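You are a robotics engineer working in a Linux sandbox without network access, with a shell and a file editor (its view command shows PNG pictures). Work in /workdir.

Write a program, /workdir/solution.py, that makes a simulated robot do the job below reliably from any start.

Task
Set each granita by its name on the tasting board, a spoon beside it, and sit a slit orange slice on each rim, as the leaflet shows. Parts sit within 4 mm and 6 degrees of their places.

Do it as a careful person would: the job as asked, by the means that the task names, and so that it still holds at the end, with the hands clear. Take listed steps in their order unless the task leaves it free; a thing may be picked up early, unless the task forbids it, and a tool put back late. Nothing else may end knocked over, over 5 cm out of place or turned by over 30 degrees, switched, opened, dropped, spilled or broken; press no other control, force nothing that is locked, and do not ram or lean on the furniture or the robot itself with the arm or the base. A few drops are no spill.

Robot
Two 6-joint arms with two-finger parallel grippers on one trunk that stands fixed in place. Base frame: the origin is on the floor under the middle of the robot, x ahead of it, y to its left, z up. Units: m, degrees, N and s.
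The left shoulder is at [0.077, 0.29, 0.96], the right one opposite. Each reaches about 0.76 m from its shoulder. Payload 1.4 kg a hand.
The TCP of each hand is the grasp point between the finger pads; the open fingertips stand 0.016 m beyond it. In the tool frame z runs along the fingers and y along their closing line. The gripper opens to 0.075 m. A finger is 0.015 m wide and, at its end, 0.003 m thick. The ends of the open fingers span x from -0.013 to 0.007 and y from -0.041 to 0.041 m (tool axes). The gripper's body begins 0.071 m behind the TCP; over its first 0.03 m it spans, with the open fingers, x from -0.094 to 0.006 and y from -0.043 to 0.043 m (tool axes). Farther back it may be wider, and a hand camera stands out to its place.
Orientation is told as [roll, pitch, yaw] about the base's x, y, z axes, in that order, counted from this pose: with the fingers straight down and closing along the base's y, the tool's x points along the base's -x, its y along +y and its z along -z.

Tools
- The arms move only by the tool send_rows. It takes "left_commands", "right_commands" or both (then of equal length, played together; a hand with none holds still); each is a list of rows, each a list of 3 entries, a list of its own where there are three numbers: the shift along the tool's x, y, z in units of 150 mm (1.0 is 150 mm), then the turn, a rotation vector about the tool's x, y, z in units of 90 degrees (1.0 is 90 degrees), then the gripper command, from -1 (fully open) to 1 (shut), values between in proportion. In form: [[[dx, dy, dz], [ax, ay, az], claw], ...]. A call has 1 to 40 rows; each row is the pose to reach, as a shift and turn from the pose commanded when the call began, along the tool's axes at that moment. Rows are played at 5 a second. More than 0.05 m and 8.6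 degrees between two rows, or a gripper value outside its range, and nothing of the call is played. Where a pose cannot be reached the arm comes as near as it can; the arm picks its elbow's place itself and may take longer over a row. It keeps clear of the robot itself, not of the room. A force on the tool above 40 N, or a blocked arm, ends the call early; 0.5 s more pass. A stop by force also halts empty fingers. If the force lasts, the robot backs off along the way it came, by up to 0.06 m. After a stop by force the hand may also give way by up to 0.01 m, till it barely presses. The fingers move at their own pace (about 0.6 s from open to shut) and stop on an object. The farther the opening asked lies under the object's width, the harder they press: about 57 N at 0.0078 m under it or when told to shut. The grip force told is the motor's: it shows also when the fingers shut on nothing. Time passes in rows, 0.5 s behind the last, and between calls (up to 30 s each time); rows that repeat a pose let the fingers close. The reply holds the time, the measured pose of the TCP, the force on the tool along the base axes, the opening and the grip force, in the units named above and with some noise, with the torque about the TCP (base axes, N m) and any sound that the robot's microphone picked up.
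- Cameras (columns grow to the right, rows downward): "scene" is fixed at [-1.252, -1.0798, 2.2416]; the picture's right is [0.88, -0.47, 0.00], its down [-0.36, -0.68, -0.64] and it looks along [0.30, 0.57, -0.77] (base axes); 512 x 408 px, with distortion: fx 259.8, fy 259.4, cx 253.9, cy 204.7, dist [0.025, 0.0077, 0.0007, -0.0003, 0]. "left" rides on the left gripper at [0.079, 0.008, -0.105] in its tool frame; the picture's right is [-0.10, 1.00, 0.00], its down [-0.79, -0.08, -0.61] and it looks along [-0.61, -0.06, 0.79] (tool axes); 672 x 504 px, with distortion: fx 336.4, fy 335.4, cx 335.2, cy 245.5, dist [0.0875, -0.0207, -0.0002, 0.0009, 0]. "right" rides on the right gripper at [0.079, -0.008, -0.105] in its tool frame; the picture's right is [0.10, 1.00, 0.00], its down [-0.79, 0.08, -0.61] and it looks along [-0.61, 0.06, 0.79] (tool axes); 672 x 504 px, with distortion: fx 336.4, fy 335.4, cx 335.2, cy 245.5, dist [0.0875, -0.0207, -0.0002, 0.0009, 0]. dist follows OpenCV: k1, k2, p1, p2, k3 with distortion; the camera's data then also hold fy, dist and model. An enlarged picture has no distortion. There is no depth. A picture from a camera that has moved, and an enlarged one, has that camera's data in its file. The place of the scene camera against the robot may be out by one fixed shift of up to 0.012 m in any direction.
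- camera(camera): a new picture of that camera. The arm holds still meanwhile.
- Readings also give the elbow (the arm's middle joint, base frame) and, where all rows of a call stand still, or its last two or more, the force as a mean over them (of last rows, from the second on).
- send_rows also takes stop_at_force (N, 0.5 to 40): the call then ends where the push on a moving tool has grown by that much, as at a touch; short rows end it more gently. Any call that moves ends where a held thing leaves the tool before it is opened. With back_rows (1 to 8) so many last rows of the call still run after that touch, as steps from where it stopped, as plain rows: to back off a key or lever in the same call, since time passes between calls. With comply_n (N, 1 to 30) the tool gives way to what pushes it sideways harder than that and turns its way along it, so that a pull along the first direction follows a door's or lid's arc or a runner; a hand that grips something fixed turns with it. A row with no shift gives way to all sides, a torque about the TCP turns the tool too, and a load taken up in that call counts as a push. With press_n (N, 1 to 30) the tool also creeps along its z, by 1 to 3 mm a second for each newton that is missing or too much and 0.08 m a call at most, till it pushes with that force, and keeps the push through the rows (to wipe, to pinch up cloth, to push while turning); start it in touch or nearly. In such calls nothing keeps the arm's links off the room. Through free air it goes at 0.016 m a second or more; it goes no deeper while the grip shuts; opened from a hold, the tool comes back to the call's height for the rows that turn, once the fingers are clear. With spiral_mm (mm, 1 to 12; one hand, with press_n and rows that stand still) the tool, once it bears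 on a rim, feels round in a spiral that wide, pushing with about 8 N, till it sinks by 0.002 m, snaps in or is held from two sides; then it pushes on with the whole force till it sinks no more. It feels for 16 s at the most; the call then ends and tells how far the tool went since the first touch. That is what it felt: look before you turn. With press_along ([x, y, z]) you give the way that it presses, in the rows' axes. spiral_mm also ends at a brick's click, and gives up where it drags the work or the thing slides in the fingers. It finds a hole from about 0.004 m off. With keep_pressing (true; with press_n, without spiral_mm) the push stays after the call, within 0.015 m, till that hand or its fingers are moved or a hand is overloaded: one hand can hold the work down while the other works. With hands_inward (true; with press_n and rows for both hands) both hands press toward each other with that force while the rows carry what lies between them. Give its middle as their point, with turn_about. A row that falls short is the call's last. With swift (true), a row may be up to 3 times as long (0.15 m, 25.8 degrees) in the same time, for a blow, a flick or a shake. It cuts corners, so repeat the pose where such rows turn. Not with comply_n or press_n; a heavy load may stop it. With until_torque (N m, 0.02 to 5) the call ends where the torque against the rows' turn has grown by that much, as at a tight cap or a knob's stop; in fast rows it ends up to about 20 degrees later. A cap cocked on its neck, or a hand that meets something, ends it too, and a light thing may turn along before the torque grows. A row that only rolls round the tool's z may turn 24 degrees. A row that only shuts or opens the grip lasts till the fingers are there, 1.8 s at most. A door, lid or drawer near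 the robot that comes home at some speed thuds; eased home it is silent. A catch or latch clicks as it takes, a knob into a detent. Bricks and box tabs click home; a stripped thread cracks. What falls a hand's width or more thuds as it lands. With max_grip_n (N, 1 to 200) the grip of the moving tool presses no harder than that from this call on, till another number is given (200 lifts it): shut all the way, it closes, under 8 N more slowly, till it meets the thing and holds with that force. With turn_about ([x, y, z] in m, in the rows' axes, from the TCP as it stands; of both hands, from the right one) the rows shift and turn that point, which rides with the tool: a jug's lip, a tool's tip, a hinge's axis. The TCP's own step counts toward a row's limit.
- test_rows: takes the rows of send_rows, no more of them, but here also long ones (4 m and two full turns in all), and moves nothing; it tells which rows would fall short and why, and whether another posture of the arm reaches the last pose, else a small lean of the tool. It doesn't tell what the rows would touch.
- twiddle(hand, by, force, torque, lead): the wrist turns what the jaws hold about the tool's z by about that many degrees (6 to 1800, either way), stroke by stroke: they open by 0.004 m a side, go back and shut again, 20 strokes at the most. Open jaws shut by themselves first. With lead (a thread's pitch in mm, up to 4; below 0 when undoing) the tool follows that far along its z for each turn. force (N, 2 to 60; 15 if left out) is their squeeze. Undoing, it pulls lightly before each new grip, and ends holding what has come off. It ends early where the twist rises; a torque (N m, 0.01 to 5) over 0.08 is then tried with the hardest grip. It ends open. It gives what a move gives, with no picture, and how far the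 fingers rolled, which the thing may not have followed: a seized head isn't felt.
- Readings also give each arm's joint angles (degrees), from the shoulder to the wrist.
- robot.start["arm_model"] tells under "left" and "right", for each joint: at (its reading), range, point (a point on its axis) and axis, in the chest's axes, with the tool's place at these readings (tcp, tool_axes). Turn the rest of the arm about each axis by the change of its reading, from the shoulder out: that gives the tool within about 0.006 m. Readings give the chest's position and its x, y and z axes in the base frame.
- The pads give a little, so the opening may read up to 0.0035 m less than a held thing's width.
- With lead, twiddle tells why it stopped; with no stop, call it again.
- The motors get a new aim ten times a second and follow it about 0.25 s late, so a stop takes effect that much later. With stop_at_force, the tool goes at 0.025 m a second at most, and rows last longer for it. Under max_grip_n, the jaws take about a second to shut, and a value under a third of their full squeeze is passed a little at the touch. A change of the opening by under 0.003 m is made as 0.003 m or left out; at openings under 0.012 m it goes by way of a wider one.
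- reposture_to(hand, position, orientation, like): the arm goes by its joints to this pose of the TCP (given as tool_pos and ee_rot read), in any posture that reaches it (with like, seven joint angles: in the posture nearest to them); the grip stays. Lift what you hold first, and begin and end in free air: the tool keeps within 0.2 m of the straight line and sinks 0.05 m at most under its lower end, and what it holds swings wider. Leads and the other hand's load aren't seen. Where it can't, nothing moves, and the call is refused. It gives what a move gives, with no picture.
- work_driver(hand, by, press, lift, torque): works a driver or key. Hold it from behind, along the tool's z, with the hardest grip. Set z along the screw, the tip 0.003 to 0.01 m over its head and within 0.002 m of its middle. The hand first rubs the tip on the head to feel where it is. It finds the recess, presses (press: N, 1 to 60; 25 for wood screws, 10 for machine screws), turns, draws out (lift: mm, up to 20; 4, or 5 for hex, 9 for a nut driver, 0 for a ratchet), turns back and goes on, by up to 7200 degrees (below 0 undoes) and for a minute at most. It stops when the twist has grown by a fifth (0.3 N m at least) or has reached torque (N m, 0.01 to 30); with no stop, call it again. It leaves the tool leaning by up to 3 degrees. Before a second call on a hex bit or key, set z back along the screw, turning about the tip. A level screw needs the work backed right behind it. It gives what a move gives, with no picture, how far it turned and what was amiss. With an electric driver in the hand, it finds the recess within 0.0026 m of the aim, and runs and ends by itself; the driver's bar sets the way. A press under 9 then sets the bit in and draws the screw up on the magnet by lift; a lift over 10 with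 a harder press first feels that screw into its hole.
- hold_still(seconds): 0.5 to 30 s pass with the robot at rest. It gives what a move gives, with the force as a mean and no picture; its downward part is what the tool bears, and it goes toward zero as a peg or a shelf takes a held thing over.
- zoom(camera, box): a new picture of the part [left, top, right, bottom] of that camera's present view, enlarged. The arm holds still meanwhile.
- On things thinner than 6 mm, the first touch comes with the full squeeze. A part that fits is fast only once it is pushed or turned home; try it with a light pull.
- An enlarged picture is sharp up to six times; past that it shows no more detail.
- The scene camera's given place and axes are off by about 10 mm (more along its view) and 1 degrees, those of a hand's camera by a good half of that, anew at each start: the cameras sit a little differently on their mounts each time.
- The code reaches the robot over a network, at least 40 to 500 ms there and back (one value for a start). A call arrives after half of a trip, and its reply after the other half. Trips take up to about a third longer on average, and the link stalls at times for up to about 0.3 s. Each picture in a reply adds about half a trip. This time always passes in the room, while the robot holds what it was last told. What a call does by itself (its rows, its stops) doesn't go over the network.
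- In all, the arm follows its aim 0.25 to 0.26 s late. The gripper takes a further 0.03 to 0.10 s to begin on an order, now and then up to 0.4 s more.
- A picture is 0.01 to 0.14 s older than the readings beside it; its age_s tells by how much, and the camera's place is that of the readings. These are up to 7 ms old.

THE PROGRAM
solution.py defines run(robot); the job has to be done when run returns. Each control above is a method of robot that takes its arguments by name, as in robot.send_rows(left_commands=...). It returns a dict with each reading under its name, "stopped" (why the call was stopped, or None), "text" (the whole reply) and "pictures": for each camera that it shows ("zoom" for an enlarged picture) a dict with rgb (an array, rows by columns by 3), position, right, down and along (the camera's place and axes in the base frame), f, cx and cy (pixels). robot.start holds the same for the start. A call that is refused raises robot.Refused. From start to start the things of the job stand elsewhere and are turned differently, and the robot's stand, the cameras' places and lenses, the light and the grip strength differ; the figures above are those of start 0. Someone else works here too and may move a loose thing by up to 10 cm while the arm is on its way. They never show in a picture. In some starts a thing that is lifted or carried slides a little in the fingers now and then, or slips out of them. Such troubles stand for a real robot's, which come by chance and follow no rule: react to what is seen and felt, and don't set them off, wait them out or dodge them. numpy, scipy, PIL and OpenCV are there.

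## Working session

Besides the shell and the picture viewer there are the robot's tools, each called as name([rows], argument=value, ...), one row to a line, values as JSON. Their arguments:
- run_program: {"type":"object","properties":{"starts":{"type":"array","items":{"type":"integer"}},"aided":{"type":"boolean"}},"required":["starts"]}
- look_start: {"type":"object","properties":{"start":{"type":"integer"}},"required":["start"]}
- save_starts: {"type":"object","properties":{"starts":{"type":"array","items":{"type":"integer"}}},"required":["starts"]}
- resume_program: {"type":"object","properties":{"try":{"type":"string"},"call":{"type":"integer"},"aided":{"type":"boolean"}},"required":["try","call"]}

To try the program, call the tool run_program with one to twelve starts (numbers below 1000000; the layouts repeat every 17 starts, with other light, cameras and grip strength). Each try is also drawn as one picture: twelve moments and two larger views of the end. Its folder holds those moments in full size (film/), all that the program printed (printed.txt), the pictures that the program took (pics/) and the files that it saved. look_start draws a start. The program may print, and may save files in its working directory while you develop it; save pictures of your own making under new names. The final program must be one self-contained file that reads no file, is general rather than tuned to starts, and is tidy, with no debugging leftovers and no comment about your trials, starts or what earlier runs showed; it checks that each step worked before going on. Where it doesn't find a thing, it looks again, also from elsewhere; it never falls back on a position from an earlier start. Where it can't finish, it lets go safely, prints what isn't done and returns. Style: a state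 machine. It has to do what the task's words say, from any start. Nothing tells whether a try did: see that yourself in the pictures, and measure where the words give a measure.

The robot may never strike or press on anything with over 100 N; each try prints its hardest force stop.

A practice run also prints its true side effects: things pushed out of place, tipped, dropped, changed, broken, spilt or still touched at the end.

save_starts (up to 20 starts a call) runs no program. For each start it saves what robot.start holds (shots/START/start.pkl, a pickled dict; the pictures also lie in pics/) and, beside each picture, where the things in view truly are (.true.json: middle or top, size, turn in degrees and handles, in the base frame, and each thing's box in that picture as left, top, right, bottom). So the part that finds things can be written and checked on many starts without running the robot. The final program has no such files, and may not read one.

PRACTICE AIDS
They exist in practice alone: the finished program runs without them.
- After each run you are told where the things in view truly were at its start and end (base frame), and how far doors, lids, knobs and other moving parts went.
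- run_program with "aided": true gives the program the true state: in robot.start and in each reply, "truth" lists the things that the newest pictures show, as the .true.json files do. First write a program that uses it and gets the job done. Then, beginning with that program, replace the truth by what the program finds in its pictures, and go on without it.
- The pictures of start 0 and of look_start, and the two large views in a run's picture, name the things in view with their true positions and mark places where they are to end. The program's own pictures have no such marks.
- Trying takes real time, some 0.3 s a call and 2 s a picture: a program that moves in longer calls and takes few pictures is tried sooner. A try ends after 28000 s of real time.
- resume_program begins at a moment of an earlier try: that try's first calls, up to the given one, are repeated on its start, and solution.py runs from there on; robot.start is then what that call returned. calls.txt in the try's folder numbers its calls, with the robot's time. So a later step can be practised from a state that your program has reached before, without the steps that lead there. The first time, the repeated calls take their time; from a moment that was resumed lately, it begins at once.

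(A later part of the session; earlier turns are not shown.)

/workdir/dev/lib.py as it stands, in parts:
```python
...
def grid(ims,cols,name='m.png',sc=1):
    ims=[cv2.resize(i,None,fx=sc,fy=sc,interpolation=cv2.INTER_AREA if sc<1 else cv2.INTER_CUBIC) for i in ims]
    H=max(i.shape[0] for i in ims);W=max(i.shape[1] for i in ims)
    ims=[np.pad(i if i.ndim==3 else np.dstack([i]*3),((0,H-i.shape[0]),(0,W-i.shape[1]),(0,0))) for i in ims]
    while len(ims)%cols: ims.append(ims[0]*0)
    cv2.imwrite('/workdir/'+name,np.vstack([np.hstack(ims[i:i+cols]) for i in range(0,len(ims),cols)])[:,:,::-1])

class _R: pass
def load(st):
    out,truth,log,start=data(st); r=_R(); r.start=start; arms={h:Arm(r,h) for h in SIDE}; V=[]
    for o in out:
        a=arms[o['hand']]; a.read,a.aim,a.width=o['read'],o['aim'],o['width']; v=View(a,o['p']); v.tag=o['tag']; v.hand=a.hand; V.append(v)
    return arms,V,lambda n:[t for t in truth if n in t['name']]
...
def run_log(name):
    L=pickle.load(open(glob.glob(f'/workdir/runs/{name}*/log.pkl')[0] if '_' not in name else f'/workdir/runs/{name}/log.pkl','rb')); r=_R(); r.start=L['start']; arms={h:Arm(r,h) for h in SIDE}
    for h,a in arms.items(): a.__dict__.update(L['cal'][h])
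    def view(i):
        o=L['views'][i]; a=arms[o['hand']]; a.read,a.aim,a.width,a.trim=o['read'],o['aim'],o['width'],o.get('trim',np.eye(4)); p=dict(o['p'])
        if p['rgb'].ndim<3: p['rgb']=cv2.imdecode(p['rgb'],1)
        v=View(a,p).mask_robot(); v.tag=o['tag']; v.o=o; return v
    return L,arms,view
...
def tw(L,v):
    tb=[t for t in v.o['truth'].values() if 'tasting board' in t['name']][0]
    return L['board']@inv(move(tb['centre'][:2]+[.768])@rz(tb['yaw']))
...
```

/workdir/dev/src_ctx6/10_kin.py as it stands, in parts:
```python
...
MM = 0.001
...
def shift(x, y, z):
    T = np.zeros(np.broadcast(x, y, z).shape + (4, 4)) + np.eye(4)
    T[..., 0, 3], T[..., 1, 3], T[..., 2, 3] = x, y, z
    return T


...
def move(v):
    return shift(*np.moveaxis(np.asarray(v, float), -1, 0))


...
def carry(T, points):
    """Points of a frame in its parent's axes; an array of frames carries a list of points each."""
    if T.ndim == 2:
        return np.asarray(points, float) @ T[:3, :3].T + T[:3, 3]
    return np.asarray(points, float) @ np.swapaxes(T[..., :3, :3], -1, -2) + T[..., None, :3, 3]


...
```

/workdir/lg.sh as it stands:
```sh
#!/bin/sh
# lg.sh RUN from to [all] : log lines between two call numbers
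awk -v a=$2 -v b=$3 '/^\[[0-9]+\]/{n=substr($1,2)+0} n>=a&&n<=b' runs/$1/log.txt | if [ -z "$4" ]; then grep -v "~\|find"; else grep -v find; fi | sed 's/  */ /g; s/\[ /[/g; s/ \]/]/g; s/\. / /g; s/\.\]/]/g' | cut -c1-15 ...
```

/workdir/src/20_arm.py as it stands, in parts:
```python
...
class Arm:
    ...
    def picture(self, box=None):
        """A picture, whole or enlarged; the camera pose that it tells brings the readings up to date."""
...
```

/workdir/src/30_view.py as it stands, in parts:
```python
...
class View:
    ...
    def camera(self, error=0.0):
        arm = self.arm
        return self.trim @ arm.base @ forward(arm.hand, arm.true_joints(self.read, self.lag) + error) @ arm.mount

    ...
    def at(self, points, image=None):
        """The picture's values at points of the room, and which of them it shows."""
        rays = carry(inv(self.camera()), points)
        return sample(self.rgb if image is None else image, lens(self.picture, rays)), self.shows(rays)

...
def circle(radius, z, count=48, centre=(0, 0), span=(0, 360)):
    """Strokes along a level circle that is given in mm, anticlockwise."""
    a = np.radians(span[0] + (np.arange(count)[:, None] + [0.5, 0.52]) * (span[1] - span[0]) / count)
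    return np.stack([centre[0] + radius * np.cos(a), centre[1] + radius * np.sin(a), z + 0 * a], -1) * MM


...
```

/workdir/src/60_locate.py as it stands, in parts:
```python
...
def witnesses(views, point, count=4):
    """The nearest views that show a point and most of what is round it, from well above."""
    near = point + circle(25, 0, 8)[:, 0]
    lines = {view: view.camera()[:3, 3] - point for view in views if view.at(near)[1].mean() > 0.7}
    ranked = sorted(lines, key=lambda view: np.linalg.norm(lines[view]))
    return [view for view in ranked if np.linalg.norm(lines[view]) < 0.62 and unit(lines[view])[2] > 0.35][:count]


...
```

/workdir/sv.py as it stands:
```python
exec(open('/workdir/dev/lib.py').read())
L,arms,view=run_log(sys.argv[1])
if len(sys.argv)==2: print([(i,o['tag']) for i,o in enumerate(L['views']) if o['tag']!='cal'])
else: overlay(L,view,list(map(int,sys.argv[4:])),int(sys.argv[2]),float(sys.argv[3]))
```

View /workdir/runs/017_start59/film.png

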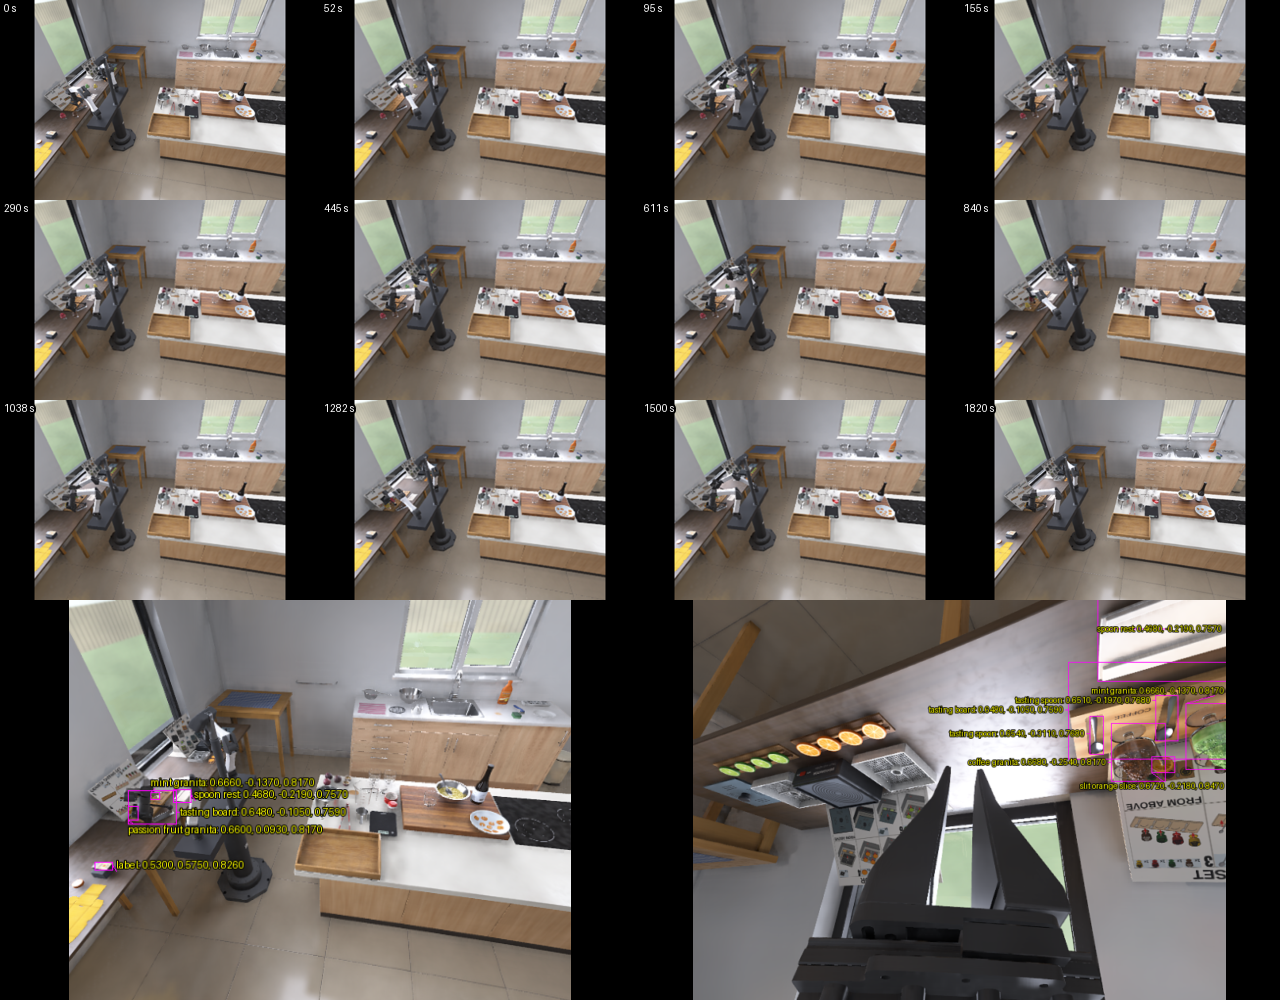

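```bash
cd /workdir && python3 sv.py 017_start59 3 0.66 112 113 114 119 120 122
```

```text
(no output)
```

View /workdir/m.png

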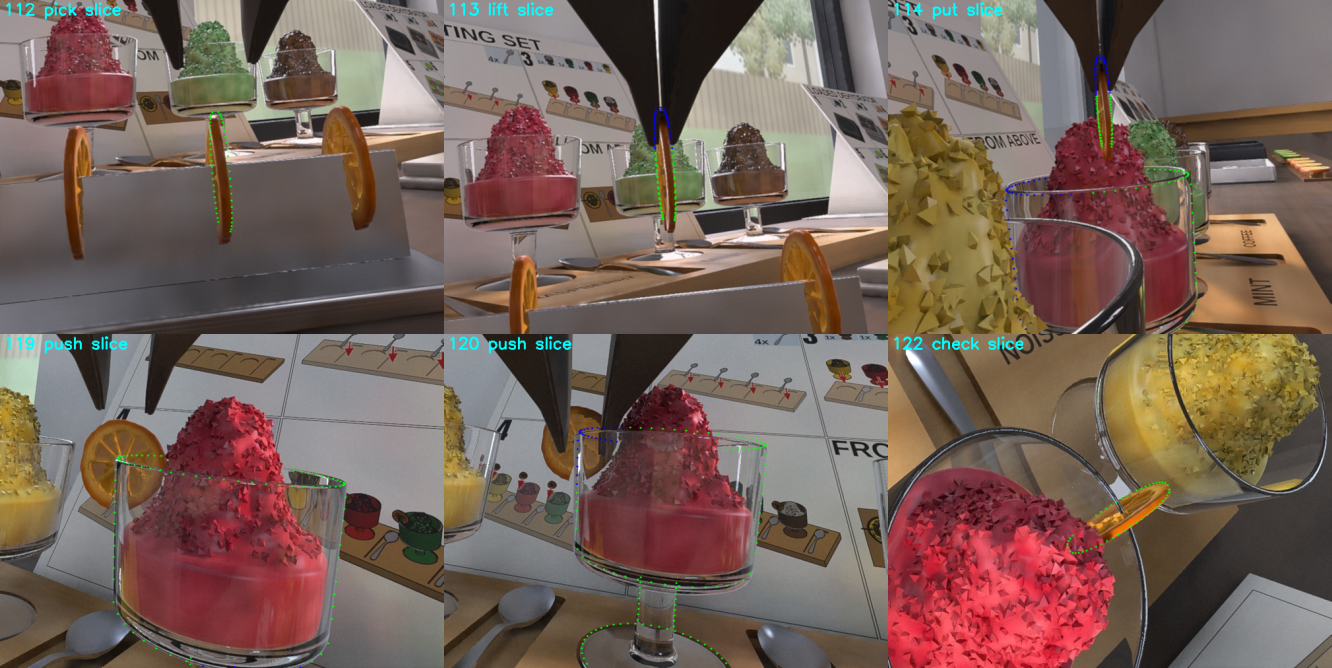

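```bash
cd /workdir && grep "find glass" runs/017_start52/log.txt | head -14 | cut -c1-130; ./lg.sh 017_start52 335 372; for s in 51 58 60; do echo == $s; awk '/take_stock/{n++} n==1' runs/017_start$s/log.txt | grep -E "find (glass|spoon)|known|inspect" | head -18 | sed 's/  */ /g' | cut -c1-130; done
```

```text
    find glass coffee 0.68 [462.8 -63.6  33.9] yaw135.2 tilt1.1 | true [460.6 -66.7  35. ] y-54 t0
    find glass mint 0.62 [329.4 160.9  33.7] yaw135.2 tilt0.3 | true [330.2 157.6  35. ] y-38 t0
    find glass coffee 0.51 [-388.1  -97.3   36.6] yaw135.2 tilt0.6 | true [-387.8  -95.1   35. ] y-106 t0
    find glass raspberry 0.46 [-344.1   34.1   36.9] yaw135.2 tilt0.2 | true [-342.4   35.    35. ] y-152 t0
    find glass  0.22 [611.1  -8.9  37.5] yaw135.2 tilt2.4 | true [460.6 -66.7  35. ] y-54 t0
    find glass coffee 0.21 [-124.   -43.6   46.1] yaw135.2 tilt1.6 | true [-342.4   35.    35. ] y-152 t0
    find glass coffee 0.54 [-387.5  -97.6   35.4] yaw135.2 tilt0.8 | true [-387.8  -95.1   35. ] y-106 t0
    find glass  0.27 [617.7 -71.7  44.9] yaw135.3 tilt3.8 | true [150.2  15.8  49. ] y66 t0
    find glass  0.25 [690.1 -18.6  42.6] yaw135.2 tilt1.9 | true [150.2  15.8  49. ] y66 t0
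    find glass  0.23 [618.1 -17.4  38.9] yaw135.2 tilt2.3 | true [150.2  15.8  49. ] y66 t0
    find glass  0.19 [-66.2 225.   43.1] yaw135.2 tilt3.0 | true [-81.   17.7  49. ] y-156 t0
    find glass mint 0.18 [-39.2 -68.5  39.3] yaw135.2 tilt3.3 | true [-81.   17.7  49. ] y-156 t0
    find glass coffee 0.53 [-388.6  -97.2   36.1] yaw135.2 tilt0.6 | true [-387.8  -95.1   35. ] y-106 t0
    find glass  0.24 [616.1  -6.9  34. ] yaw135.2 tilt1.9 | true [150.2  15.8  49. ] y66 t0
[338] choose glass
 inspect glass [102, 103] m0.75 s1.00 [0.8 0.9 1.4 -0.3 -0.7 -0] [461.8 -64.3 35.4] yaw135.2 tilt0.4 | true [460.6 -66.7 35] y-54 t0
[342] pick glass the coffee glass right
 reach_for glass [104] m0.69 s0.63 [0.1 -0.5 0.8 0 -0.1 0] [461.9 -64.8 36.2] yaw15.2 tilt0.4 | true [460.6 -66.7 35] y-54 t0
 grip w3.1 f31.7
[350] lift glass
 look_in_hand glass [105] m0.58 s0.67 [-0.5 0.7 -0.1 0.5 -0.1 0] [461.1 -65.5 60.9] yaw15.1 tilt0.4 | true [459.9 -67.4 62] y-55 t0
 look_in_hand glass [105] m0.58 s0.68 [-0.5 0.8 -0.1 0.6 -0.1 -0] [461.1 -65.4 61] yaw15.1 tilt0.5 | true [459.9 -67.4 62] y-55 t0
[352] transfer glass
 MOVED passion fruit granita [194 53 17]
 MOVED passion fruit granita [81 109 -4]
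[354] put glass
 look_in_hand glass [106] m0.58 s0.73 [-0.4 0.6 0.1 0.2 -0.2 -0] [151.1 17.7 63.2] yaw135.8 tilt0.2 | true [150.9 17.9 63] y66 t0
 look_in_hand glass [106] m0.58 s0.73 [-0.3 0.6 -0 0.2 -0.1 -0] [151 17.7 63.1] yaw135.8 tilt0.2 | true [150.9 17.9 63] y66 t0
 put board [106] m0.79 s0.32 [0.5 -1.5 -0.3 -0.2 -0.1 0.1] 
 MOVED passion fruit granita [-3 1 -5]
 MOVED passion fruit granita [-4 0 0]
 MOVED passion fruit granita [6 1 -3]
[363] check glass
 close_ups board [107] m0.92 s0.26 [0.5 -0.4 0.5 0 -0 0] 
 close_ups board [109] m0.83 s0.16 [0.7 -1 -0.7 -0.1 -0.1 -0] 
 inspect glass [108, 110] m0.65 s0.98 [0.3 0.3 -0.2 0 -0.2 -0] [149.7 17.9 48.8] yaw136.0 tilt0.2 | true [150.2 15.8 49] y66 t0
 ==> the coffee glass DONE
[369] choose glass
[369] take_stock glass
 fitted board [113, 120, 121] m0.72 s0.56 [-1.7 -0.4 -0.6 -0 0.2 0.1] 
 known {'spoon': 4, 'glass': 3, 'rail': 1, 'rest': 1, 'slice': 4} cpu16
== 51
 find glass passion fruit 0.56 [ 330.3 -154.4 34.6] yaw89.8 tilt0.7 | true [ 330. -153. 35.] y-33 t0
 find glass raspberry 0.54 [-473.7 -3.9 33. ] yaw89.8 tilt0.5 | true [-471. -8. 35.] y176 t0
 find glass mint 0.53 [343.4 85.2 34.7] yaw89.8 tilt0.2 | true [343. 88. 35.] y-58 t0
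 find glass coffee 0.49 [-309.8 -32.5 32.7] yaw89.8 tilt0.2 | true [-308. -35. 35.] y-77 t0
 find glass 0.22 [621.1 -41. 36.4] yaw89.8 tilt1.8 | true [343. 88. 35.] y-58 t0
 find glass 0.21 [ 112.4 -231.9 30.2] yaw89.9 tilt1.5 | true [ 330. -153. 35.] y-33 t0
 inspect rail [38, 39] m0.74 s0.99 [-2.6 -0.6 -0.6 0.1 0.1 -0.1] [-162.4 -163.6 -0.6] yaw163.6 tilt0.5 | true [-161. -165. -1.] y-
 find spoon 0.60 [ 63.1 -168.3 1.2] yaw83.3 tilt0.9 | true [ 65. -169. 0.] y84 t2
 find spoon 0.59 [ 182.8 -182.5 1. ] yaw83.5 tilt1.2 | true [ 184. -181. 0.] y84 t2
 find spoon 0.58 [ 103.2 -173.1 1.2] yaw83.4 tilt1.1 | true [ 105. -173. 0.] y84 t2
 find spoon 0.58 [ 143.1 -177.9 0.7] yaw83.4 tilt1.2 | true [ 145. -177. 0.] y84 t2
 find spoon 0.37 [ 121.3 -229. -10.8] yaw169.8 tilt6.0 | true [ 145. -177. 0.] y84 t2
 find spoon 0.29 [ 39.3 -161.5 -2.9] yaw-83.7 tilt3.7 | true [ 65. -169. 0.] y84 t2
 known {'glass': 4, 'rail': 1, 'rest': 1, 'spoon': 4, 'slice': 4} cpu41
 inspect spoon [40, 41] m0.87 s1.00 [-0.5 -2.1 0.6 -1.2 -0.1 0.3] [ 65. -169.1 1.7] yaw83.6 tilt1.6 | true [ 65. -169. 0.] y84 t2
 inspect spoon [46, 48] m0.84 s1.00 [ 5.5 -0. -0.2 -0.6 -0.6 0.7] [-142. 5.5 1.2] yaw90.7 tilt0.9 | true [-142. 5. 0.] y91 t2
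 inspect spoon [50, 52] m0.84 s1.00 [ 0.1 0.1 -0.1 0.1 0. -0. ] [-142.1 5.6 1. ] yaw90.7 tilt0.8 | true [-142. 5. 0.] y91 t2
 inspect spoon [57, 59] m0.85 s1.00 [ 5.8 1.5 -0.3 -0.8 -0.7 0.6] [-143.5 5.7 1.1] yaw90.6 tilt1.0 | true [-143. 5. 0.] y91 t2
== 58
 find glass passion fruit 0.55 [ 309.6 -121. 34.2] yaw89.2 tilt0.4 | true [ 309. -122. 35.] y-11 t0
 find glass mint 0.52 [347.2 122.2 36.8] yaw89.2 tilt0.6 | true [346. 122. 35.] y-56 t0
 find glass coffee 0.50 [-342.5 -53.5 35.8] yaw89.2 tilt0.2 | true [-340. -56. 35.] y-137 t0
 find glass raspberry 0.42 [-367.7 117.9 36.4] yaw89.2 tilt0.6 | true [-366. 114. 35.] y104 t0
 find glass 0.22 [601.6 -62.1 34.5] yaw89.3 tilt4.1 | true [ 309. -122. 35.] y-11 t0
 find glass raspberry 0.16 [-329.1 60.1 35.7] yaw89.2 tilt2.9 | true [-366. 114. 35.] y104 t0
 find spoon 0.64 [ -13.6 -157.1 -13.7] yaw83.3 tilt2.7 | true [ -13. -158. -14.] y84 t2
 find spoon 0.59 [ 103.5 -169.5 0.4] yaw73.9 tilt1.5 | true [ 103. -170. 0.] y74 t2
 find spoon 0.52 [ 180.8 -192.1 0.1] yaw73.6 tilt1.0 | true [ 180. -192. 0.] y74 t2
 find spoon 0.33 [-118.2 -189.9 -16.1] yaw28.7 tilt5.5 | true [ -13. -158. -14.] y84 t2
 find spoon 0.32 [ 65.9 -216. -8.3] yaw-14.6 tilt2.5 | true [ 103. -170. 0.] y74 t2
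 find spoon 0.31 [146.1 94.5 -5.4] yaw-0.2 tilt12.9 | true [ 103. -170. 0.] y74 t2
 known {'glass': 4, 'rail': 1, 'rest': 1, 'spoon': 3, 'slice': 4} cpu43
 inspect spoon [38, 39] m0.88 s1.00 [ 0.4 -1. 1. 1.4 -0.5 0.2] [ -12.5 -156.8 -12.6] yaw83.5 tilt1.7 | true [ -13. -158. -14.] y84
 inspect spoon [44, 46] m0.86 s1.00 [ 0.4 0.6 -0.3 -0.6 -0.7 0.8] [-142.6 0.3 1.1] yaw90.8 tilt0.9 | true [-143. -1. 0.] y91 t2
 inspect spoon [47, 48] m0.85 s1.00 [-2. 0.7 0.8 -0.4 0.1 0. ] [ 102.3 -171.2 1.2] yaw73.9 tilt1.2 | true [ 103. -170. 0.] y74 t2
 inspect spoon [53, 55] m0.83 s1.00 [ 1.4 1.7 -0.4 0.8 -0.7 -0.4] [88.4 1.3 1. ] yaw89.6 tilt1.1 | true [88. 1. 0.] y90 t2
 inspect spoon [56, 57] m0.83 s1.00 [-1.8 1. 0.9 -0.3 -0.2 0.4] [ 179.3 -193.6 1. ] yaw74.0 tilt1.1 | true [ 180. -192. 0.] y74 t2
== 60
 find glass passion fruit 0.54 [ 376.2 -135.5 33.5] yaw87.8 tilt0.6 | true [ 373.4 -139.1 35. ] y105 t0
 find glass mint 0.48 [349.2 99.3 33. ] yaw87.8 tilt0.2 | true [348.6 97.9 35. ] y128 t0
 find glass coffee 0.47 [-352.9 -115.4 34.8] yaw87.8 tilt0.7 | true [-349.2 -112.9 35. ] y-45 t0
 find glass raspberry 0.46 [-348.4 94.3 36.2] yaw87.8 tilt0.8 | true [-343.9 94.1 35. ] y7 t0
 find glass coffee 0.18 [178.3 72.8 43.1] yaw87.8 tilt1.5 | true [348.6 97.9 35. ] y128 t0
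 find glass coffee 0.16 [178.3 -58.4 35.2] yaw87.8 tilt6.0 | true [ 373.4 -139.1 35. ] y105 t0
 inspect rail [38, 39] m0.82 s0.94 [-3.5 -1.4 -0.9 0.2 0.2 0.2] [ -85.8 -150.5 1.3] yaw179.0 tilt0.4 | true [ -88.3 -151. -1. ] y-
 find spoon 0.55 [ 43.5 -202.2 -4.5] yaw-61.5 tilt9.5 | true [ 41. -202.6 -5. ] y-62 t11
 find spoon 0.36 [ 184.5 -179.2 -2.3] yaw89.3 tilt9.3 | true [ 179.8 -179.4 0. ] y94 t2
 find spoon 0.34 [ 127.9 -239.1 -1.3] yaw9.3 tilt10.5 | true [ 139.7 -183. 0. ] y94 t2
 find spoon 0.31 [-109.7 -157.6 -13.8] yaw-173.7 tilt7.3 | true [ 41. -202.6 -5. ] y-62 t11
 find spoon 0.31 [-115. 96.7 -10.2] yaw174.0 tilt20.4 | true [ 41. -202.6 -5. ] y-62 t11
 find spoon 0.29 [ -62.7 -175.5 -13.5] yaw3.0 tilt6.8 | true [ 41. -202.6 -5. ] y-62 t11
 inspect spoon [40, 41] m0.51 s1.00 [-1.7 2.9 1.7 -3.5 -2.9 6.3] [ 181.4 -180.7 -0.4] yaw95.7 tilt6.9 | true [ 179.8 -179.4 0. ] y
 inspect spoon [42, 43] m0.45 s1.00 [ 0.8 -3.8 -6. -0.3 -5. -0.8] [ 127.9 -243.1 -7.3] yaw8.5 tilt5.6 | true [ 139.7 -183. 0. ] y9
 inspect spoon [42, 43, 44] m0.42 s1.00 [ 4.1 -1.1 -1.6 -2.3 -7. -2.6] [ 131.2 -239.5 -3.6] yaw6.9 tilt4.9 | true [ 139.7 -183. 0.
 known {'glass': 4, 'rail': 1, 'rest': 1, 'spoon': 2, 'slice': 4} cpu44
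 inspect spoon [45, 46] m0.77 s1.00 [ 2.1 0.3 1.7 0.6 -7.7 -1.3] [ 180.8 -179. 1. ] yaw94.7 tilt2.1 | true [ 179.8 -179.4 0. ] y94
```

```bash
cd /workdir && cat > dev/col.py <<'E'
exec(open('dev/lib.py').read())
out=[]
for d in sorted(glob.glob('runs/01[267]_*')):
    try: L,arms,view=run_log(d[5:])
    except Exception as e: print(d,e); continue
    if 'fits' not in L: continue
    for i,o in enumerate(L['views']):
        if not o.get('tag') or not(o['tag'].startswith(('take_stock','choose glass','check glass'))): continue
        if o['tag'].startswith('take_stock') and i>45: continue
        v=view(i); W=tw(L,v)
        for t in o['truth'].values():
            if 'granita' in t['name']:
                P=W@move(t['centre'])@shift(0,0,-.053)
                heap=carry(P,np.vstack([circle(r,z,12)[:,0] for r,z in((5,98),(9,94),(12,88))]))
                rgb,sh=v.at(heap)
                if sh.all() and np.linalg.norm(v.camera()[:3,3]-P[:3,3])<.62:
                    m=v.rgb[v.free>0]; lum=m.sum(1)
                    out.append((d[5:],o['hand'],i,o['tag'],t['name'][0],np.median(rgb,0),np.median(m,0),np.percentile(lum,90)/3))
pickle.dump(out,open('dev/col.pkl','wb'))
E
python3 dev/col.py; cat > /tmp/c2.py <<'E'
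import pickle,numpy as np,cv2
o=pickle.load(open('/workdir/dev/col.pkl','rb')); print(len(o))
im=np.full((520,1040,3),255,np.uint8); C=dict(p=(0,190,230),r=(80,0,220),m=(0,170,0),c=(20,50,90))
for d,h,i,tag,n,c,g,l in o:
    x,y=np.log((c[0]+2)/(c[1]+2)),np.log((c[1]+2)/(c[2]+2))
    cv2.circle(im,(int(150+x*220),int(380-y*220)),2,C[n],-1 if 'stock' in tag else 1)
    cv2.circle(im,(int(540+c.mean()*2.3),int(380-y*220)),2,C[n],-1 if 'stock' in tag else 1)
cv2.imwrite('/workdir/m.png',im)
for n in 'prmc':
    a=np.array([[np.log((c[0]+2)/(c[1]+2)),np.log((c[1]+2)/(c[2]+2)),c.mean()] for d,h,i,tag,k,c,g,l in o if k==n]); print(n,np.percentile(a,[0.5,5,50,95,99.5],axis=0).T.round(2).tolist())
for d,h,i,tag,n,c,g,l in o:
    if d=='017_start52' and n in 'pc' and i<104: print(h,i,tag,n,c.round(),g.round(),round(l))
E
python3 /tmp/c2.py
```

```text
runs/012_start18 [Errno 2] No such file or directory: '/workdir/runs/012_start18/log.pkl'
runs/012_start20 [Errno 2] No such file or directory: '/workdir/runs/012_start20/log.pkl'
runs/012_start21 [Errno 2] No such file or directory: '/workdir/runs/012_start21/log.pkl'
runs/012_start25 [Errno 2] No such file or directory: '/workdir/runs/012_start25/log.pkl'
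runs/012_start28 [Errno 2] No such file or directory: '/workdir/runs/012_start28/log.pkl'
runs/012_start29 [Errno 2] No such file or directory: '/workdir/runs/012_start29/log.pkl'
runs/012_start30 [Errno 2] No such file or directory: '/workdir/runs/012_start30/log.pkl'
runs/012_start33 [Errno 2] No such file or directory: '/workdir/runs/012_start33/log.pkl'
701
p [[0.03, 0.09, 0.13, 0.21, 0.25], [0.47, 0.6, 0.73, 0.86, 0.9], [80.12, 86.53, 132.82, 181.05, 213.19]]
r [[0.83, 0.9, 1.04, 1.18, 1.21], [-0.39, -0.35, -0.26, -0.18, -0.14], [50.8, 55.8, 80.67, 108.6, 124.68]]
m [[-0.44, -0.41, -0.35, -0.27, -0.24], [0.32, 0.35, 0.43, 0.55, 0.63], [49.21, 59.86, 106.72, 152.69, 176.82]]
c [[0.21, 0.26, 0.33, 0.43, 0.49], [0.09, 0.14, 0.25, 0.38, 0.47], [24.9, 33.42, 56.91, 79.45, 90.27]]
right 25 take_stock  c [98. 69. 52.] [169. 143. 120.] 201
right 28 take_stock  p [234. 219. 135.] [171. 145. 120.] 207
left 33 take_stock  c [92. 61. 45.] [95. 78. 67.] 176
left 34 take_stock  c [94. 68. 51.] [98. 80. 70.] 172
right 91 check glass c [93. 65. 52.] [158. 136. 108.] 222
right 102 choose glass p [224. 197. 108.] [193. 163. 139.] 211
right 103 choose glass p [252. 245. 160.] [202. 167. 138.] 225
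```

View /workdir/m.png

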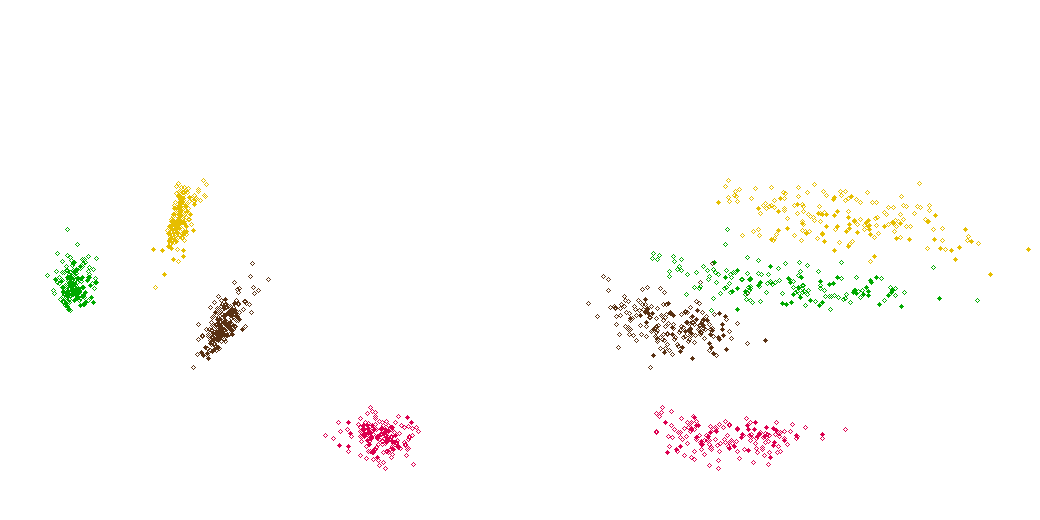

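```bash
cd /workdir && ./lg.sh 017_start55 394 424 all | head -48; echo; ./lg.sh 017_start61 753 781 all | head -24; echo; ./lg.sh 017_start54 440 470 all | head -14
```

```text
[394] pick glass the passion fruit glass right
 ~ reach_for [-2.5 0.9 -4.2] > [0.7 -0.5 0.4] [-0.1 -0.8 0.2] 2
 reach_for glass [111] m0.61 s0.49 [-0.5 -1.1 -0.2 -0.4 0.3 0] [367.3 -170 35.7] yaw73.2 tilt0.7 | true [366 -171 35] y-81 t0
 ~ reach_for [0.6 0.5 0.9] > [0.6 0.5 0.9] [-0.1 -0.3 0.4] 0
 ~ reach_for [-0.9 -0.2 -1.5] > [0.3 -0.3 -0.2] [0.2 -0.3 0.1] 2
 grip w3.7 f30.2
[406] lift glass
 ~ lift [-0.4 0.8 0.4] > [-0.4 0.8 0.4] [0.1 0.1 0.1] 0
 look_in_hand glass [112] m0.59 s0.65 [0.2 -0.7 0.7 -1.1 -1.3 0] [366 -171 62.9] yaw73.4 tilt1.8 | true [367 -171 63] y-81 t1
 look_in_hand glass [112] m0.56 s0.66 [0.2 -1 0.7 -1.3 -1.4 0] [366 -171.1 62.9] yaw73.4 tilt2.0 | true [367 -171 63] y-81 t1
[408] transfer glass
[409] put glass
 ~ put [2.3 2 8] > [-1.1 -0.8 -0.9] [-0 0 0.1] 3
 look_in_hand glass [113] m0.38 s0.67 [5.8 1.2 0.4 1.7 -1.5 0] [-200.2 20 62.9] yaw136.1 tilt2.2 | true [-202 23 59] y-14 t4
 look_in_hand glass [113] m0.59 s0.67 [11.5 0.8 -3 1.4 -5.1 0] [-201.8 21.7 59.4] yaw136.0 tilt5.3 | true [-202 23 59] y-14 t4
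 put board [113] m0.00 s0.00 [0 0 0 0 0 0] 
 ~ put [1 -1 -6.3] > [-3.2 0.8 -21.1] [-0.9 0.6 0.2] 7
 look_in_hand glass [114] m0.48 s0.68 [1.4 -2.2 2.4 -1.3 -0.7 -0] [-201.2 18.3 50.9] yaw136.3 tilt1.7 | true [-200 17 51] y-14 t3
 look_in_hand glass [114] m0.53 s0.68 [0.2 -4.4 2 -3.2 -0.2 -0] [-200.4 18.1 50.4] yaw136.3 tilt3.4 | true [-200 17 51] y-14 t3
 put board [114] m0.98 s0.02 [0.1 -0 -0.2 -0.2 -0 -0.1] 
!!! Setback("the way is beyond the right arm's reach")
[423] recover glass
[423] lift glass
!!! Setback("the way is beyond the right arm's reach")
[423] recover glass
[423] lift glass
!!! Setback("the way is beyond the right arm's reach")
[423] recover glass
[423] lift glass
!!! Setback("the way is beyond the right arm's reach")
[423] recover glass
!!! Setback("the way is beyond the right arm's reach")

[753] pick glass the mint glass left
 ~ reach_for [-2.7 -0.7 -5] > [-0.5 -0.2 -0.8] [-0.1 -0.1 -0.3] 2
 reach_for glass [174] m0.53 s0.51 [0.1 0.4 0.5 -0 -0.1 -0] [-358 -95.1 36.6] yaw91.5 tilt0.1 | true [-358 -94 35] y95 t0
 ~ reach_for [-0.1 0.8 -0.6] > [-0.1 0.8 -0.6] [-0.1 -0.1 0] 0
 ~ reach_for [-1.5 0.8 -1.5] > [0 0.3 0.2] [0 -0.4 -0.1] 2
 grip w3.5 f29.2
[765] lift glass
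 ~ lift [-1.4 -0 -2.1] > [-1.4 -0 -2.1] [-0 0.4 0] 0
 look_in_hand glass [175] m0.48 s0.69 [1.2 0.4 0.2 0.4 -1.4 0] [-358.1 -96 59.8] yaw91.4 tilt1.0 | true [-358 -95 60] y94 t0
 look_in_hand glass [175] m0.49 s0.63 [-4.8 0.1 -1.4 2.3 0.1 0] [-355.9 -100.6 58.1] yaw91.4 tilt2.4 | true [-358 -95 60] y94 t0
[767] transfer glass
[768] put glass
 ~ put [-2.6 1.7 -7.9] > [-0.7 0.4 -4.2] [0.8 0.7 0] 7
 look_in_hand glass [176] m0.48 s0.69 [6 -1 -2.2 -0.9 -2.2 -0] [36.9 21.1 56.4] yaw48.0 tilt1.5 | true [33 18 56] y49 t1
 look_in_hand glass [176] m0.48 s0.68 [6.2 -1.1 -2.3 -1 -2.3 -0] [37 21.2 56.4] yaw48.0 tilt1.5 | true [33 18 56] y49 t1
 put board [176] m0.78 s0.28 [3.3 3 -0.5 -0 -0.2 -0] 
!!! Setback("the way is beyond the left arm's reach")
[777] recover glass
[777] lift glass
!!! Setback("the way is beyond the left arm's reach")
[777] recover glass
[777] lift glass
!!! Setback("the way is beyond the left arm's reach")
[777] recover glass

[440] pick glass the raspberry glass left
 ~ reach_for [-2.2 1.3 -5.3] > [0 0.1 0.1] [-0.4 -0.1 -0.5] 2
 reach_for glass [114] m0.60 s0.51 [-0.3 -0.4 0.8 -0.2 0.5 -0] [-329.4 -14.5 37.2] yaw71.0 tilt0.6 | true [-327.2 -14.9 35] y-22 t0
 ~ reach_for [1 0.4 0.8] > [1 0.4 0.8] [-0.2 -0.2 -0.2] 0
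 ~ reach_for [0.4 -0.4 1.4] > [-0.3 1.1 -0.3] [0.7 -0.1 0.6] 7
 grip w4.3 f30.1
[457] lift glass
 ~ lift [-2.5 1.2 -4.8] > [-1.2 0.3 -1.7] [0.1 0.3 -0.1] 1
 look_in_hand glass [115] m0.51 s0.69 [1.4 -1 1 -0.4 -2 0] [-329.7 -16.8 61.5] yaw71.4 tilt1.8 | true [-327.3 -15.9 59] y-22 t0
 look_in_hand glass [115] m0.52 s0.69 [1.4 -1.1 1.1 -0.5 -2.1 0] [-329.7 -16.9 61.5] yaw71.4 tilt1.8 | true [-327.3 -15.9 59] y-22 t0
[460] transfer glass
!!! Setback('a glass cannot be set down the way it is held')
[460] recover glass
[460] lift glass
```

```bash
cd /workdir && cat > /tmp/s.py <<'E'
exec(open('dev/lib.py').read())
ims=[]
for run,pt in (('017_start60',(140,-183)),('017_start58',(142,-181))):
    L,arms,view=run_log(run); V=[view(i) for i in range(22,38)]
    for v in witnesses(V,carry(L['board'],[pt[0]*MM,pt[1]*MM,0]))[:3]:
        ims.append(np.ascontiguousarray(v.picture['rgb'][::-1,::-1]))
grid(ims,3,sc=.66)
E
python3 /tmp/s.py
```

```text
(no output)
```

View /workdir/m.png

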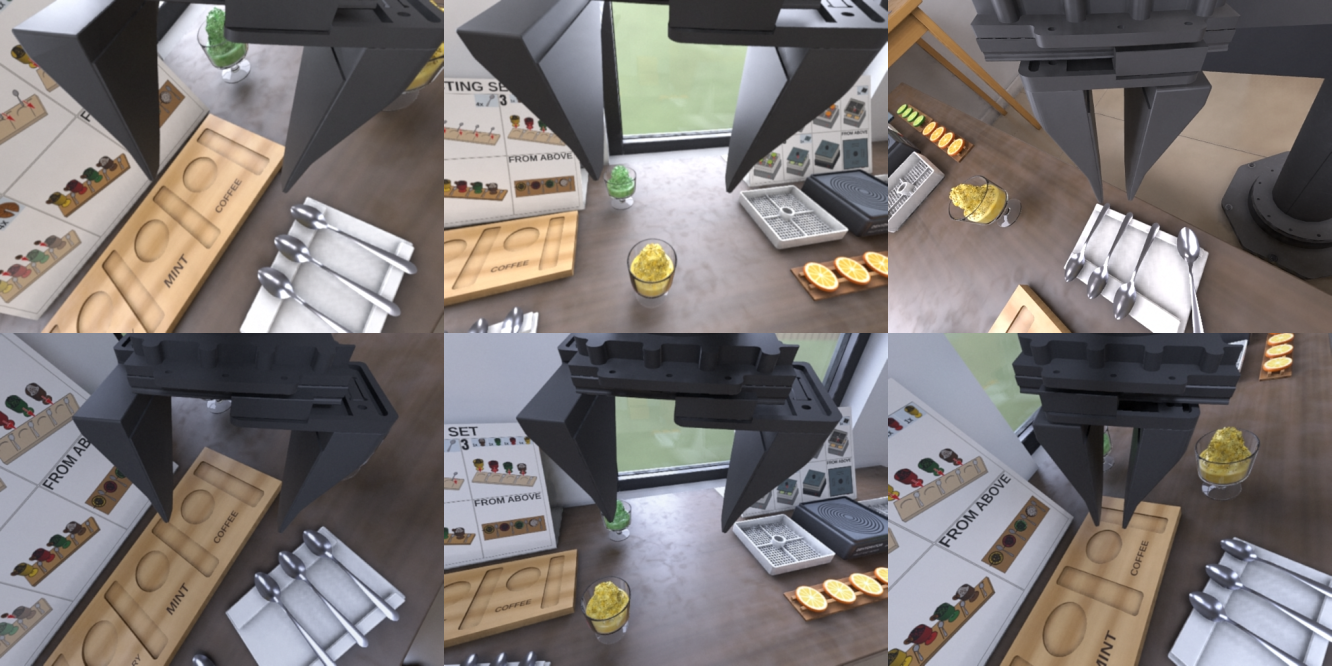

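```bash
cd /workdir && cat dev/pu.py; python3 dev/pu.py 017 | sed 's/  */ /g' | cut -c1-110
```

```text
exec(open('/workdir/dev/lib.py').read())
np.set_printoptions(precision=1)
def tr(o,name,near):
    T=o['truth'].values(); b=[t for t in T if 'tasting board' in t['name']][0]; I=inv(move(b['centre'][:2]+[.768])@rz(b['yaw']))
    t=min([t for t in T if name in t['name']],key=lambda t:np.linalg.norm(carry(I,t['centre'])-near)); return carry(I,t['centre'])/MM
for d in sorted(glob.glob(f'/workdir/runs/{sys.argv[1]}_*')):
    L,arms,view=run_log(os.path.basename(d)); B=L['board']; F=L['fits']; M=L['moves']; V=L['views']
    for i,f in enumerate(F):
        if f['who']=='slide':
            c=V[f['views'][0]]['call']; a=arms[V[f['views'][0]]['hand']]; G=f['guess']; a.trim=G@inv(f['pose'])@V[f['views'][0]]['trim']
            k=next((k for k,m in enumerate(M) if m['call']>c and not m['tag'].startswith('push')),None)
            ms=[m for m in M[:k] if m['call']>c]; Ts=[inv(G)@a.tool(m['after']) for m in ms]
            tilt=np.degrees(np.arccos(-Ts[0][2,2])); P=PUSHES.poses[int(round((tilt-35)/5))]
            e=np.array([gap(P@shift(0,0,.014),T@shift(0,0,.014))[:3] for T in Ts]); j=e[:-1,1].argmax()
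            ck=[x for x in F[i:] if x['who']=='inspect'][0]; S=inv(G)@ck['pose']; o=V[ck['views'][-1]]; g=tr(o,'granita',(inv(B)@G)[:3,3])
            print(d[-2:],c,a.hand[0],'t%2.0f'%tilt,'anch',gap(np.eye(4),inv(G)@f['pose'])[:3],'m%.2f'%f['match'],'max',e[j],'back',e[-2],'meas',(S[:3,3]-ON_RIM[:3,3])/MM,'y%.0f r%.0f'%(wrap(2*bearing(S[:3,0]))/2,np.degrees(np.arcsin(S[2,0]))),'true',tr(o,'slit',(inv(B)@ck['pose'])[:3,3])-g-[-36.6,0,30])
51 836 l t50 anch [-0.3 0.6 1.3] m0.43 max [-1.5 0.3 1.6] back [-0.8 -3.4 3.6] meas [0.4 2.7 0.3] y1 r3 true [
51 909 r t45 anch [-0.2 -0. 0.3] m0.53 max [-0.7 -1.5 0.2] back [ 0.7 -5. 1.5] meas [-0.4 -0.4 0.9] y2 r4 true
51 982 r t56 anch [-0.4 1.5 -0.4] m0.51 max [ 0.3 -0.8 0.1] back [ 4.5 -4.5 -0.2] meas [-0.8 2.2 0.6] y1 r3 tr
51 1060 r t45 anch [ 0.7 0.7 -0.6] m0.53 max [-0.1 -1.6 -1. ] back [-0.5 -3. 4.8] meas [0.5 2.6 0.8] y0 r5 tru
53 588 l t45 anch [-1. 0.6 0.9] m0.44 max [-2.2 1.1 3.1] back [-1.6 -5.6 2.1] meas [-1.9 2.1 1.8] y0 r5 true [
53 647 l t45 anch [-0.7 1.2 0.9] m0.51 max [-0.7 -1.2 0.2] back [-1.2 -3.8 4. ] meas [-2.4 2.7 0.9] y2 r4 true
53 696 l t45 anch [-0.9 0.6 0.6] m0.53 max [-3.6 0.1 0.7] back [-0.3 -7.5 1.9] meas [-2.7 2.2 1.1] y5 r4 true 
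53 748 l t50 anch [ 2.1 -2.8 2.3] m0.44 max [-1.6 0. 0.9] back [-2. -2.8 6.9] meas [-0.5 1.4 0.9] y2 r3 true [
53 825 l t54 anch [-0.4 -0.4 3.1] m0.48 max [-2.7 0. 1. ] back [-0.7 -5.7 1.9] meas [-0.5 0.8 0.5] y1 r4 true 
53 898 r t45 anch [-0.8 -0.5 0. ] m0.46 max [-1.3 -0.6 0.2] back [-1.1 -3.9 2.8] meas [-1. 0.6 0.6] y3 r4 true
53 985 r t46 anch [-0. 1.3 -0.2] m0.45 max [-0.4 -1.4 -0.9] back [ 1.2 -3.6 0.4] meas [-0.5 3. 0.4] y-0 r4 tru
53 1036 r t44 anch [ 0.2 -0.2 0. ] m0.51 max [-1.3 -1.6 0.4] back [-0.2 -5.1 4.8] meas [-0.3 2. 0.4] y1 r4 tru
54 615 l t70 anch [-0.2 0.2 1. ] m0.40 max [ 0. -0.8 1. ] back [ 0.8 -4.3 4.8] meas [-0.9 1.9 1.2] y0 r5 true 
54 695 r t65 anch [-1.7 -0.9 -0.5] m0.54 max [-1.5 0.1 -0.2] back [ 1.1 -2.7 2.2] meas [-1.3 2.3 0.7] y-1 r4 t
54 771 r t69 anch [-1.8 -1.2 -2. ] m0.51 max [-0.1 -0.2 -0.6] back [-1.8 -1. 6.2] meas [-0.9 0.8 0.9] y-1 r4 t
54 851 r t55 anch [ 1.1 -2.1 -0.3] m0.51 max [-0. -1. 0.9] back [-0.8 -1.5 7. ] meas [0.5 1.2 0.3] y-0 r4 true
54 975 r t65 anch [-1.6 -1.1 0. ] m0.51 max [ 0.3 -0.4 1.2] back [-0.1 -2.5 5.7] meas [-0.2 1.3 0.7] y-1 r6 tr
55 721 l t45 anch [-1. 1.3 0.7] m0.50 max [3.1 0.4 5.8] back [ 1.1 -4.1 2.7] meas [0.2 4.4 0.2] y3 r3 true [0.
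55 780 l t45 anch [ 0.1 -0.8 0.4] m0.47 max [-2.5 1.8 2.8] back [-0.3 -5.4 3.5] meas [ 0.1 6.4 -0.1] y1 r4 tru
55 844 l t60 anch [ 1.6 -2.1 0.8] m0.43 max [ 0.2 -0.3 -0.2] back [ 0.1 -4.2 5.3] meas [1.4 3.3 0.5] y0 r2 tru
55 941 r t46 anch [1.1 0.6 0.7] m0.51 max [-0.9 -1. 7.1] back [-0.9 -1. 7.1] meas [1.4 4.2 0.5] y-0 r5 true [-
55 995 r t46 anch [ 0.8 1.2 -0.1] m0.47 max [ 1.3 -0.9 -4.6] back [-2.5 -1.5 6.9] meas [-1.6 1.6 0.5] y-0 r5 t
56 649 l t60 anch [-1.4 -0.7 1.6] m0.45 max [-2.9 -0.8 1.1] back [-1.2 -3.8 5.6] meas [ 0.2 -0.7 0.8] y-0 r4 t
56 728 r t45 anch [-0.1 0.8 -1.8] m0.49 max [-0.4 -0.9 1.2] back [ 1.2 -3.4 4. ] meas [-0.7 4.1 2.8] y-0 r5 tr
56 790 r t45 anch [-0. 0.8 -1.7] m0.49 max [-1.3 -0. 3.9] back [ 0.6 -3.4 5.8] meas [-1. 4.3 2.6] y-1 r5 true 
56 898 r t45 anch [-0.1 1.5 -1.2] m0.50 max [-0.9 0.1 0.2] back [ 1.2 -3.9 1.2] meas [1.1 3.7 3.1] y-0 r4 true
56 959 r t46 anch [-0.7 -0.3 -1.3] m0.50 max [-0.2 -0.1 2.9] back [ 0.8 -2.8 6.2] meas [1.2 3.1 3. ] y-0 r4 tr
57 728 l t59 anch [-1.3 -2.3 4.5] m0.47 max [-5.7 1.4 2. ] back [ 2. -3.7 6.3] meas [-1.3 0.9 2.8] y-2 r4 true
57 763 l t50 anch [-2. 2.5 0.6] m0.47 max [-3. -0.6 0.2] back [ 4.2 -4.4 3.5] meas [-1.7 3.4 2.8] y2 r4 true [
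57 895 l t64 anch [-0.9 -5.7 4.4] m0.46 max [-4.7 -1.1 0.5] back [-0.8 -6.4 1.7] meas [-1.3 2. 3.6] y9 r4 true
57 959 r t60 anch [ 1.6 -0. -0.3] m0.50 max [ 0.7 -0.6 0.2] back [ 3.3 -4.6 -0.2] meas [-0.5 1.8 2.9] y1 r4 tr
58 619 l t45 anch [-0.9 3.1 1.1] m0.46 max [0.2 1.7 2.5] back [ 0.2 -1.9 6.6] meas [-1.5 6.4 2.7] y0 r4 true [
58 677 l t45 anch [-0.3 2. -0.4] m0.46 max [-0.5 -1.2 -0.1] back [-1.2 -4.4 4.2] meas [-2.1 2.8 2.9] y-0 r4 tr
58 728 l t45 anch [-0.3 0.5 0.3] m0.52 max [-1.3 -0.2 0.6] back [-1.2 -2.4 4.8] meas [-1.4 3.3 3. ] y-0 r2 tru
58 802 l t44 anch [0.9 1.9 0.5] m0.45 max [-1.8 1.3 0.1] back [-0.9 -5.4 2.6] meas [-0.4 4.9 2.6] y2 r4 true [
59 496 r t60 anch [-0.2 1.9 1.8] m0.45 max [ 0.1 -1.1 0.1] back [ 3.8 -2.3 5.4] meas [0.1 4.7 0.5] y-1 r3 true
59 558 r t61 anch [0.2 1.6 1.7] m0.46 max [ 0.5 -1.4 -0.6] back [ 2.8 -3.9 4.3] meas [-1.1 1.4 0.6] y-1 r3 tru
59 644 l t50 anch [-0.3 1. 2.1] m0.42 max [-1.8 -0. 1.6] back [-1.9 -3.3 2.6] meas [0.8 2.6 0.3] y1 r1 true [0
59 725 r t45 anch [-0.7 1.9 0.1] m0.44 max [-0.1 -0.7 0.6] back [-0. -2.3 7.1] meas [0.1 4.1 0.6] y0 r5 true [
59 777 r t46 anch [-0.1 1.6 -0.7] m0.46 max [ 0.3 -0.4 0.5] back [ 2.1 -4.7 3.4] meas [-1.4 2.6 0.4] y0 r4 tru
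59 857 r t45 anch [ 0.8 2.2 -0.1] m0.49 max [-0.2 -0.8 0.3] back [ 0.9 -5.6 2.4] meas [-0.6 2.8 0.4] y-1 r3 tr
60 1035 l t45 anch [-0.8 2.6 1.4] m0.48 max [0.8 1.4 2.1] back [-0.6 -7.4 1.6] meas [-1.3 6. 2.5] y3 r3 true [
60 1088 l t44 anch [-0.5 -0. -0.2] m0.54 max [-1.4 0.2 1.3] back [-1.1 -4.8 4.2] meas [-1.9 4.5 3.2] y4 r3 tru
60 1135 l t60 anch [-2.9 -1.6 1.1] m0.45 max [-0.9 -0.6 0.4] back [-0.2 -5.9 3. ] meas [-0.9 1.4 2.6] y3 r4 tr
62 714 l t54 anch [0.2 1.2 0.9] m0.47 max [-2.3 0.4 -0.2] back [ 0.7 -4.3 4.3] meas [-0.9 2.4 1.5] y1 r4 true 
62 833 l t60 anch [-0.7 -1.4 4.5] m0.46 max [-1. -1.1 -0.2] back [-1.6 -4.8 2.6] meas [-1.8 0.8 0.3] y0 r3 tru
62 917 r t65 anch [-3.4 -2. 0.2] m0.48 max [-0.7 -0.1 3.4] back [-0.4 -5.1 2.8] meas [0.1 4.5 0.8] y2 r4 true 
62 1079 r t65 anch [ 0.8 -0.9 -0.4] m0.51 max [ 1.5 0.4 -0.7] back [-0.2 -4. 2.7] meas [1.7 2.6 0.7] y-0 r3 tr
62 1238 r t70 anch [-2.6 -1.9 -1.1] m0.51 max [-0.7 0.3 2.1] back [ 0.9 -5.9 1.3] meas [0.3 0.2 0.3] y0 r4 tru
```

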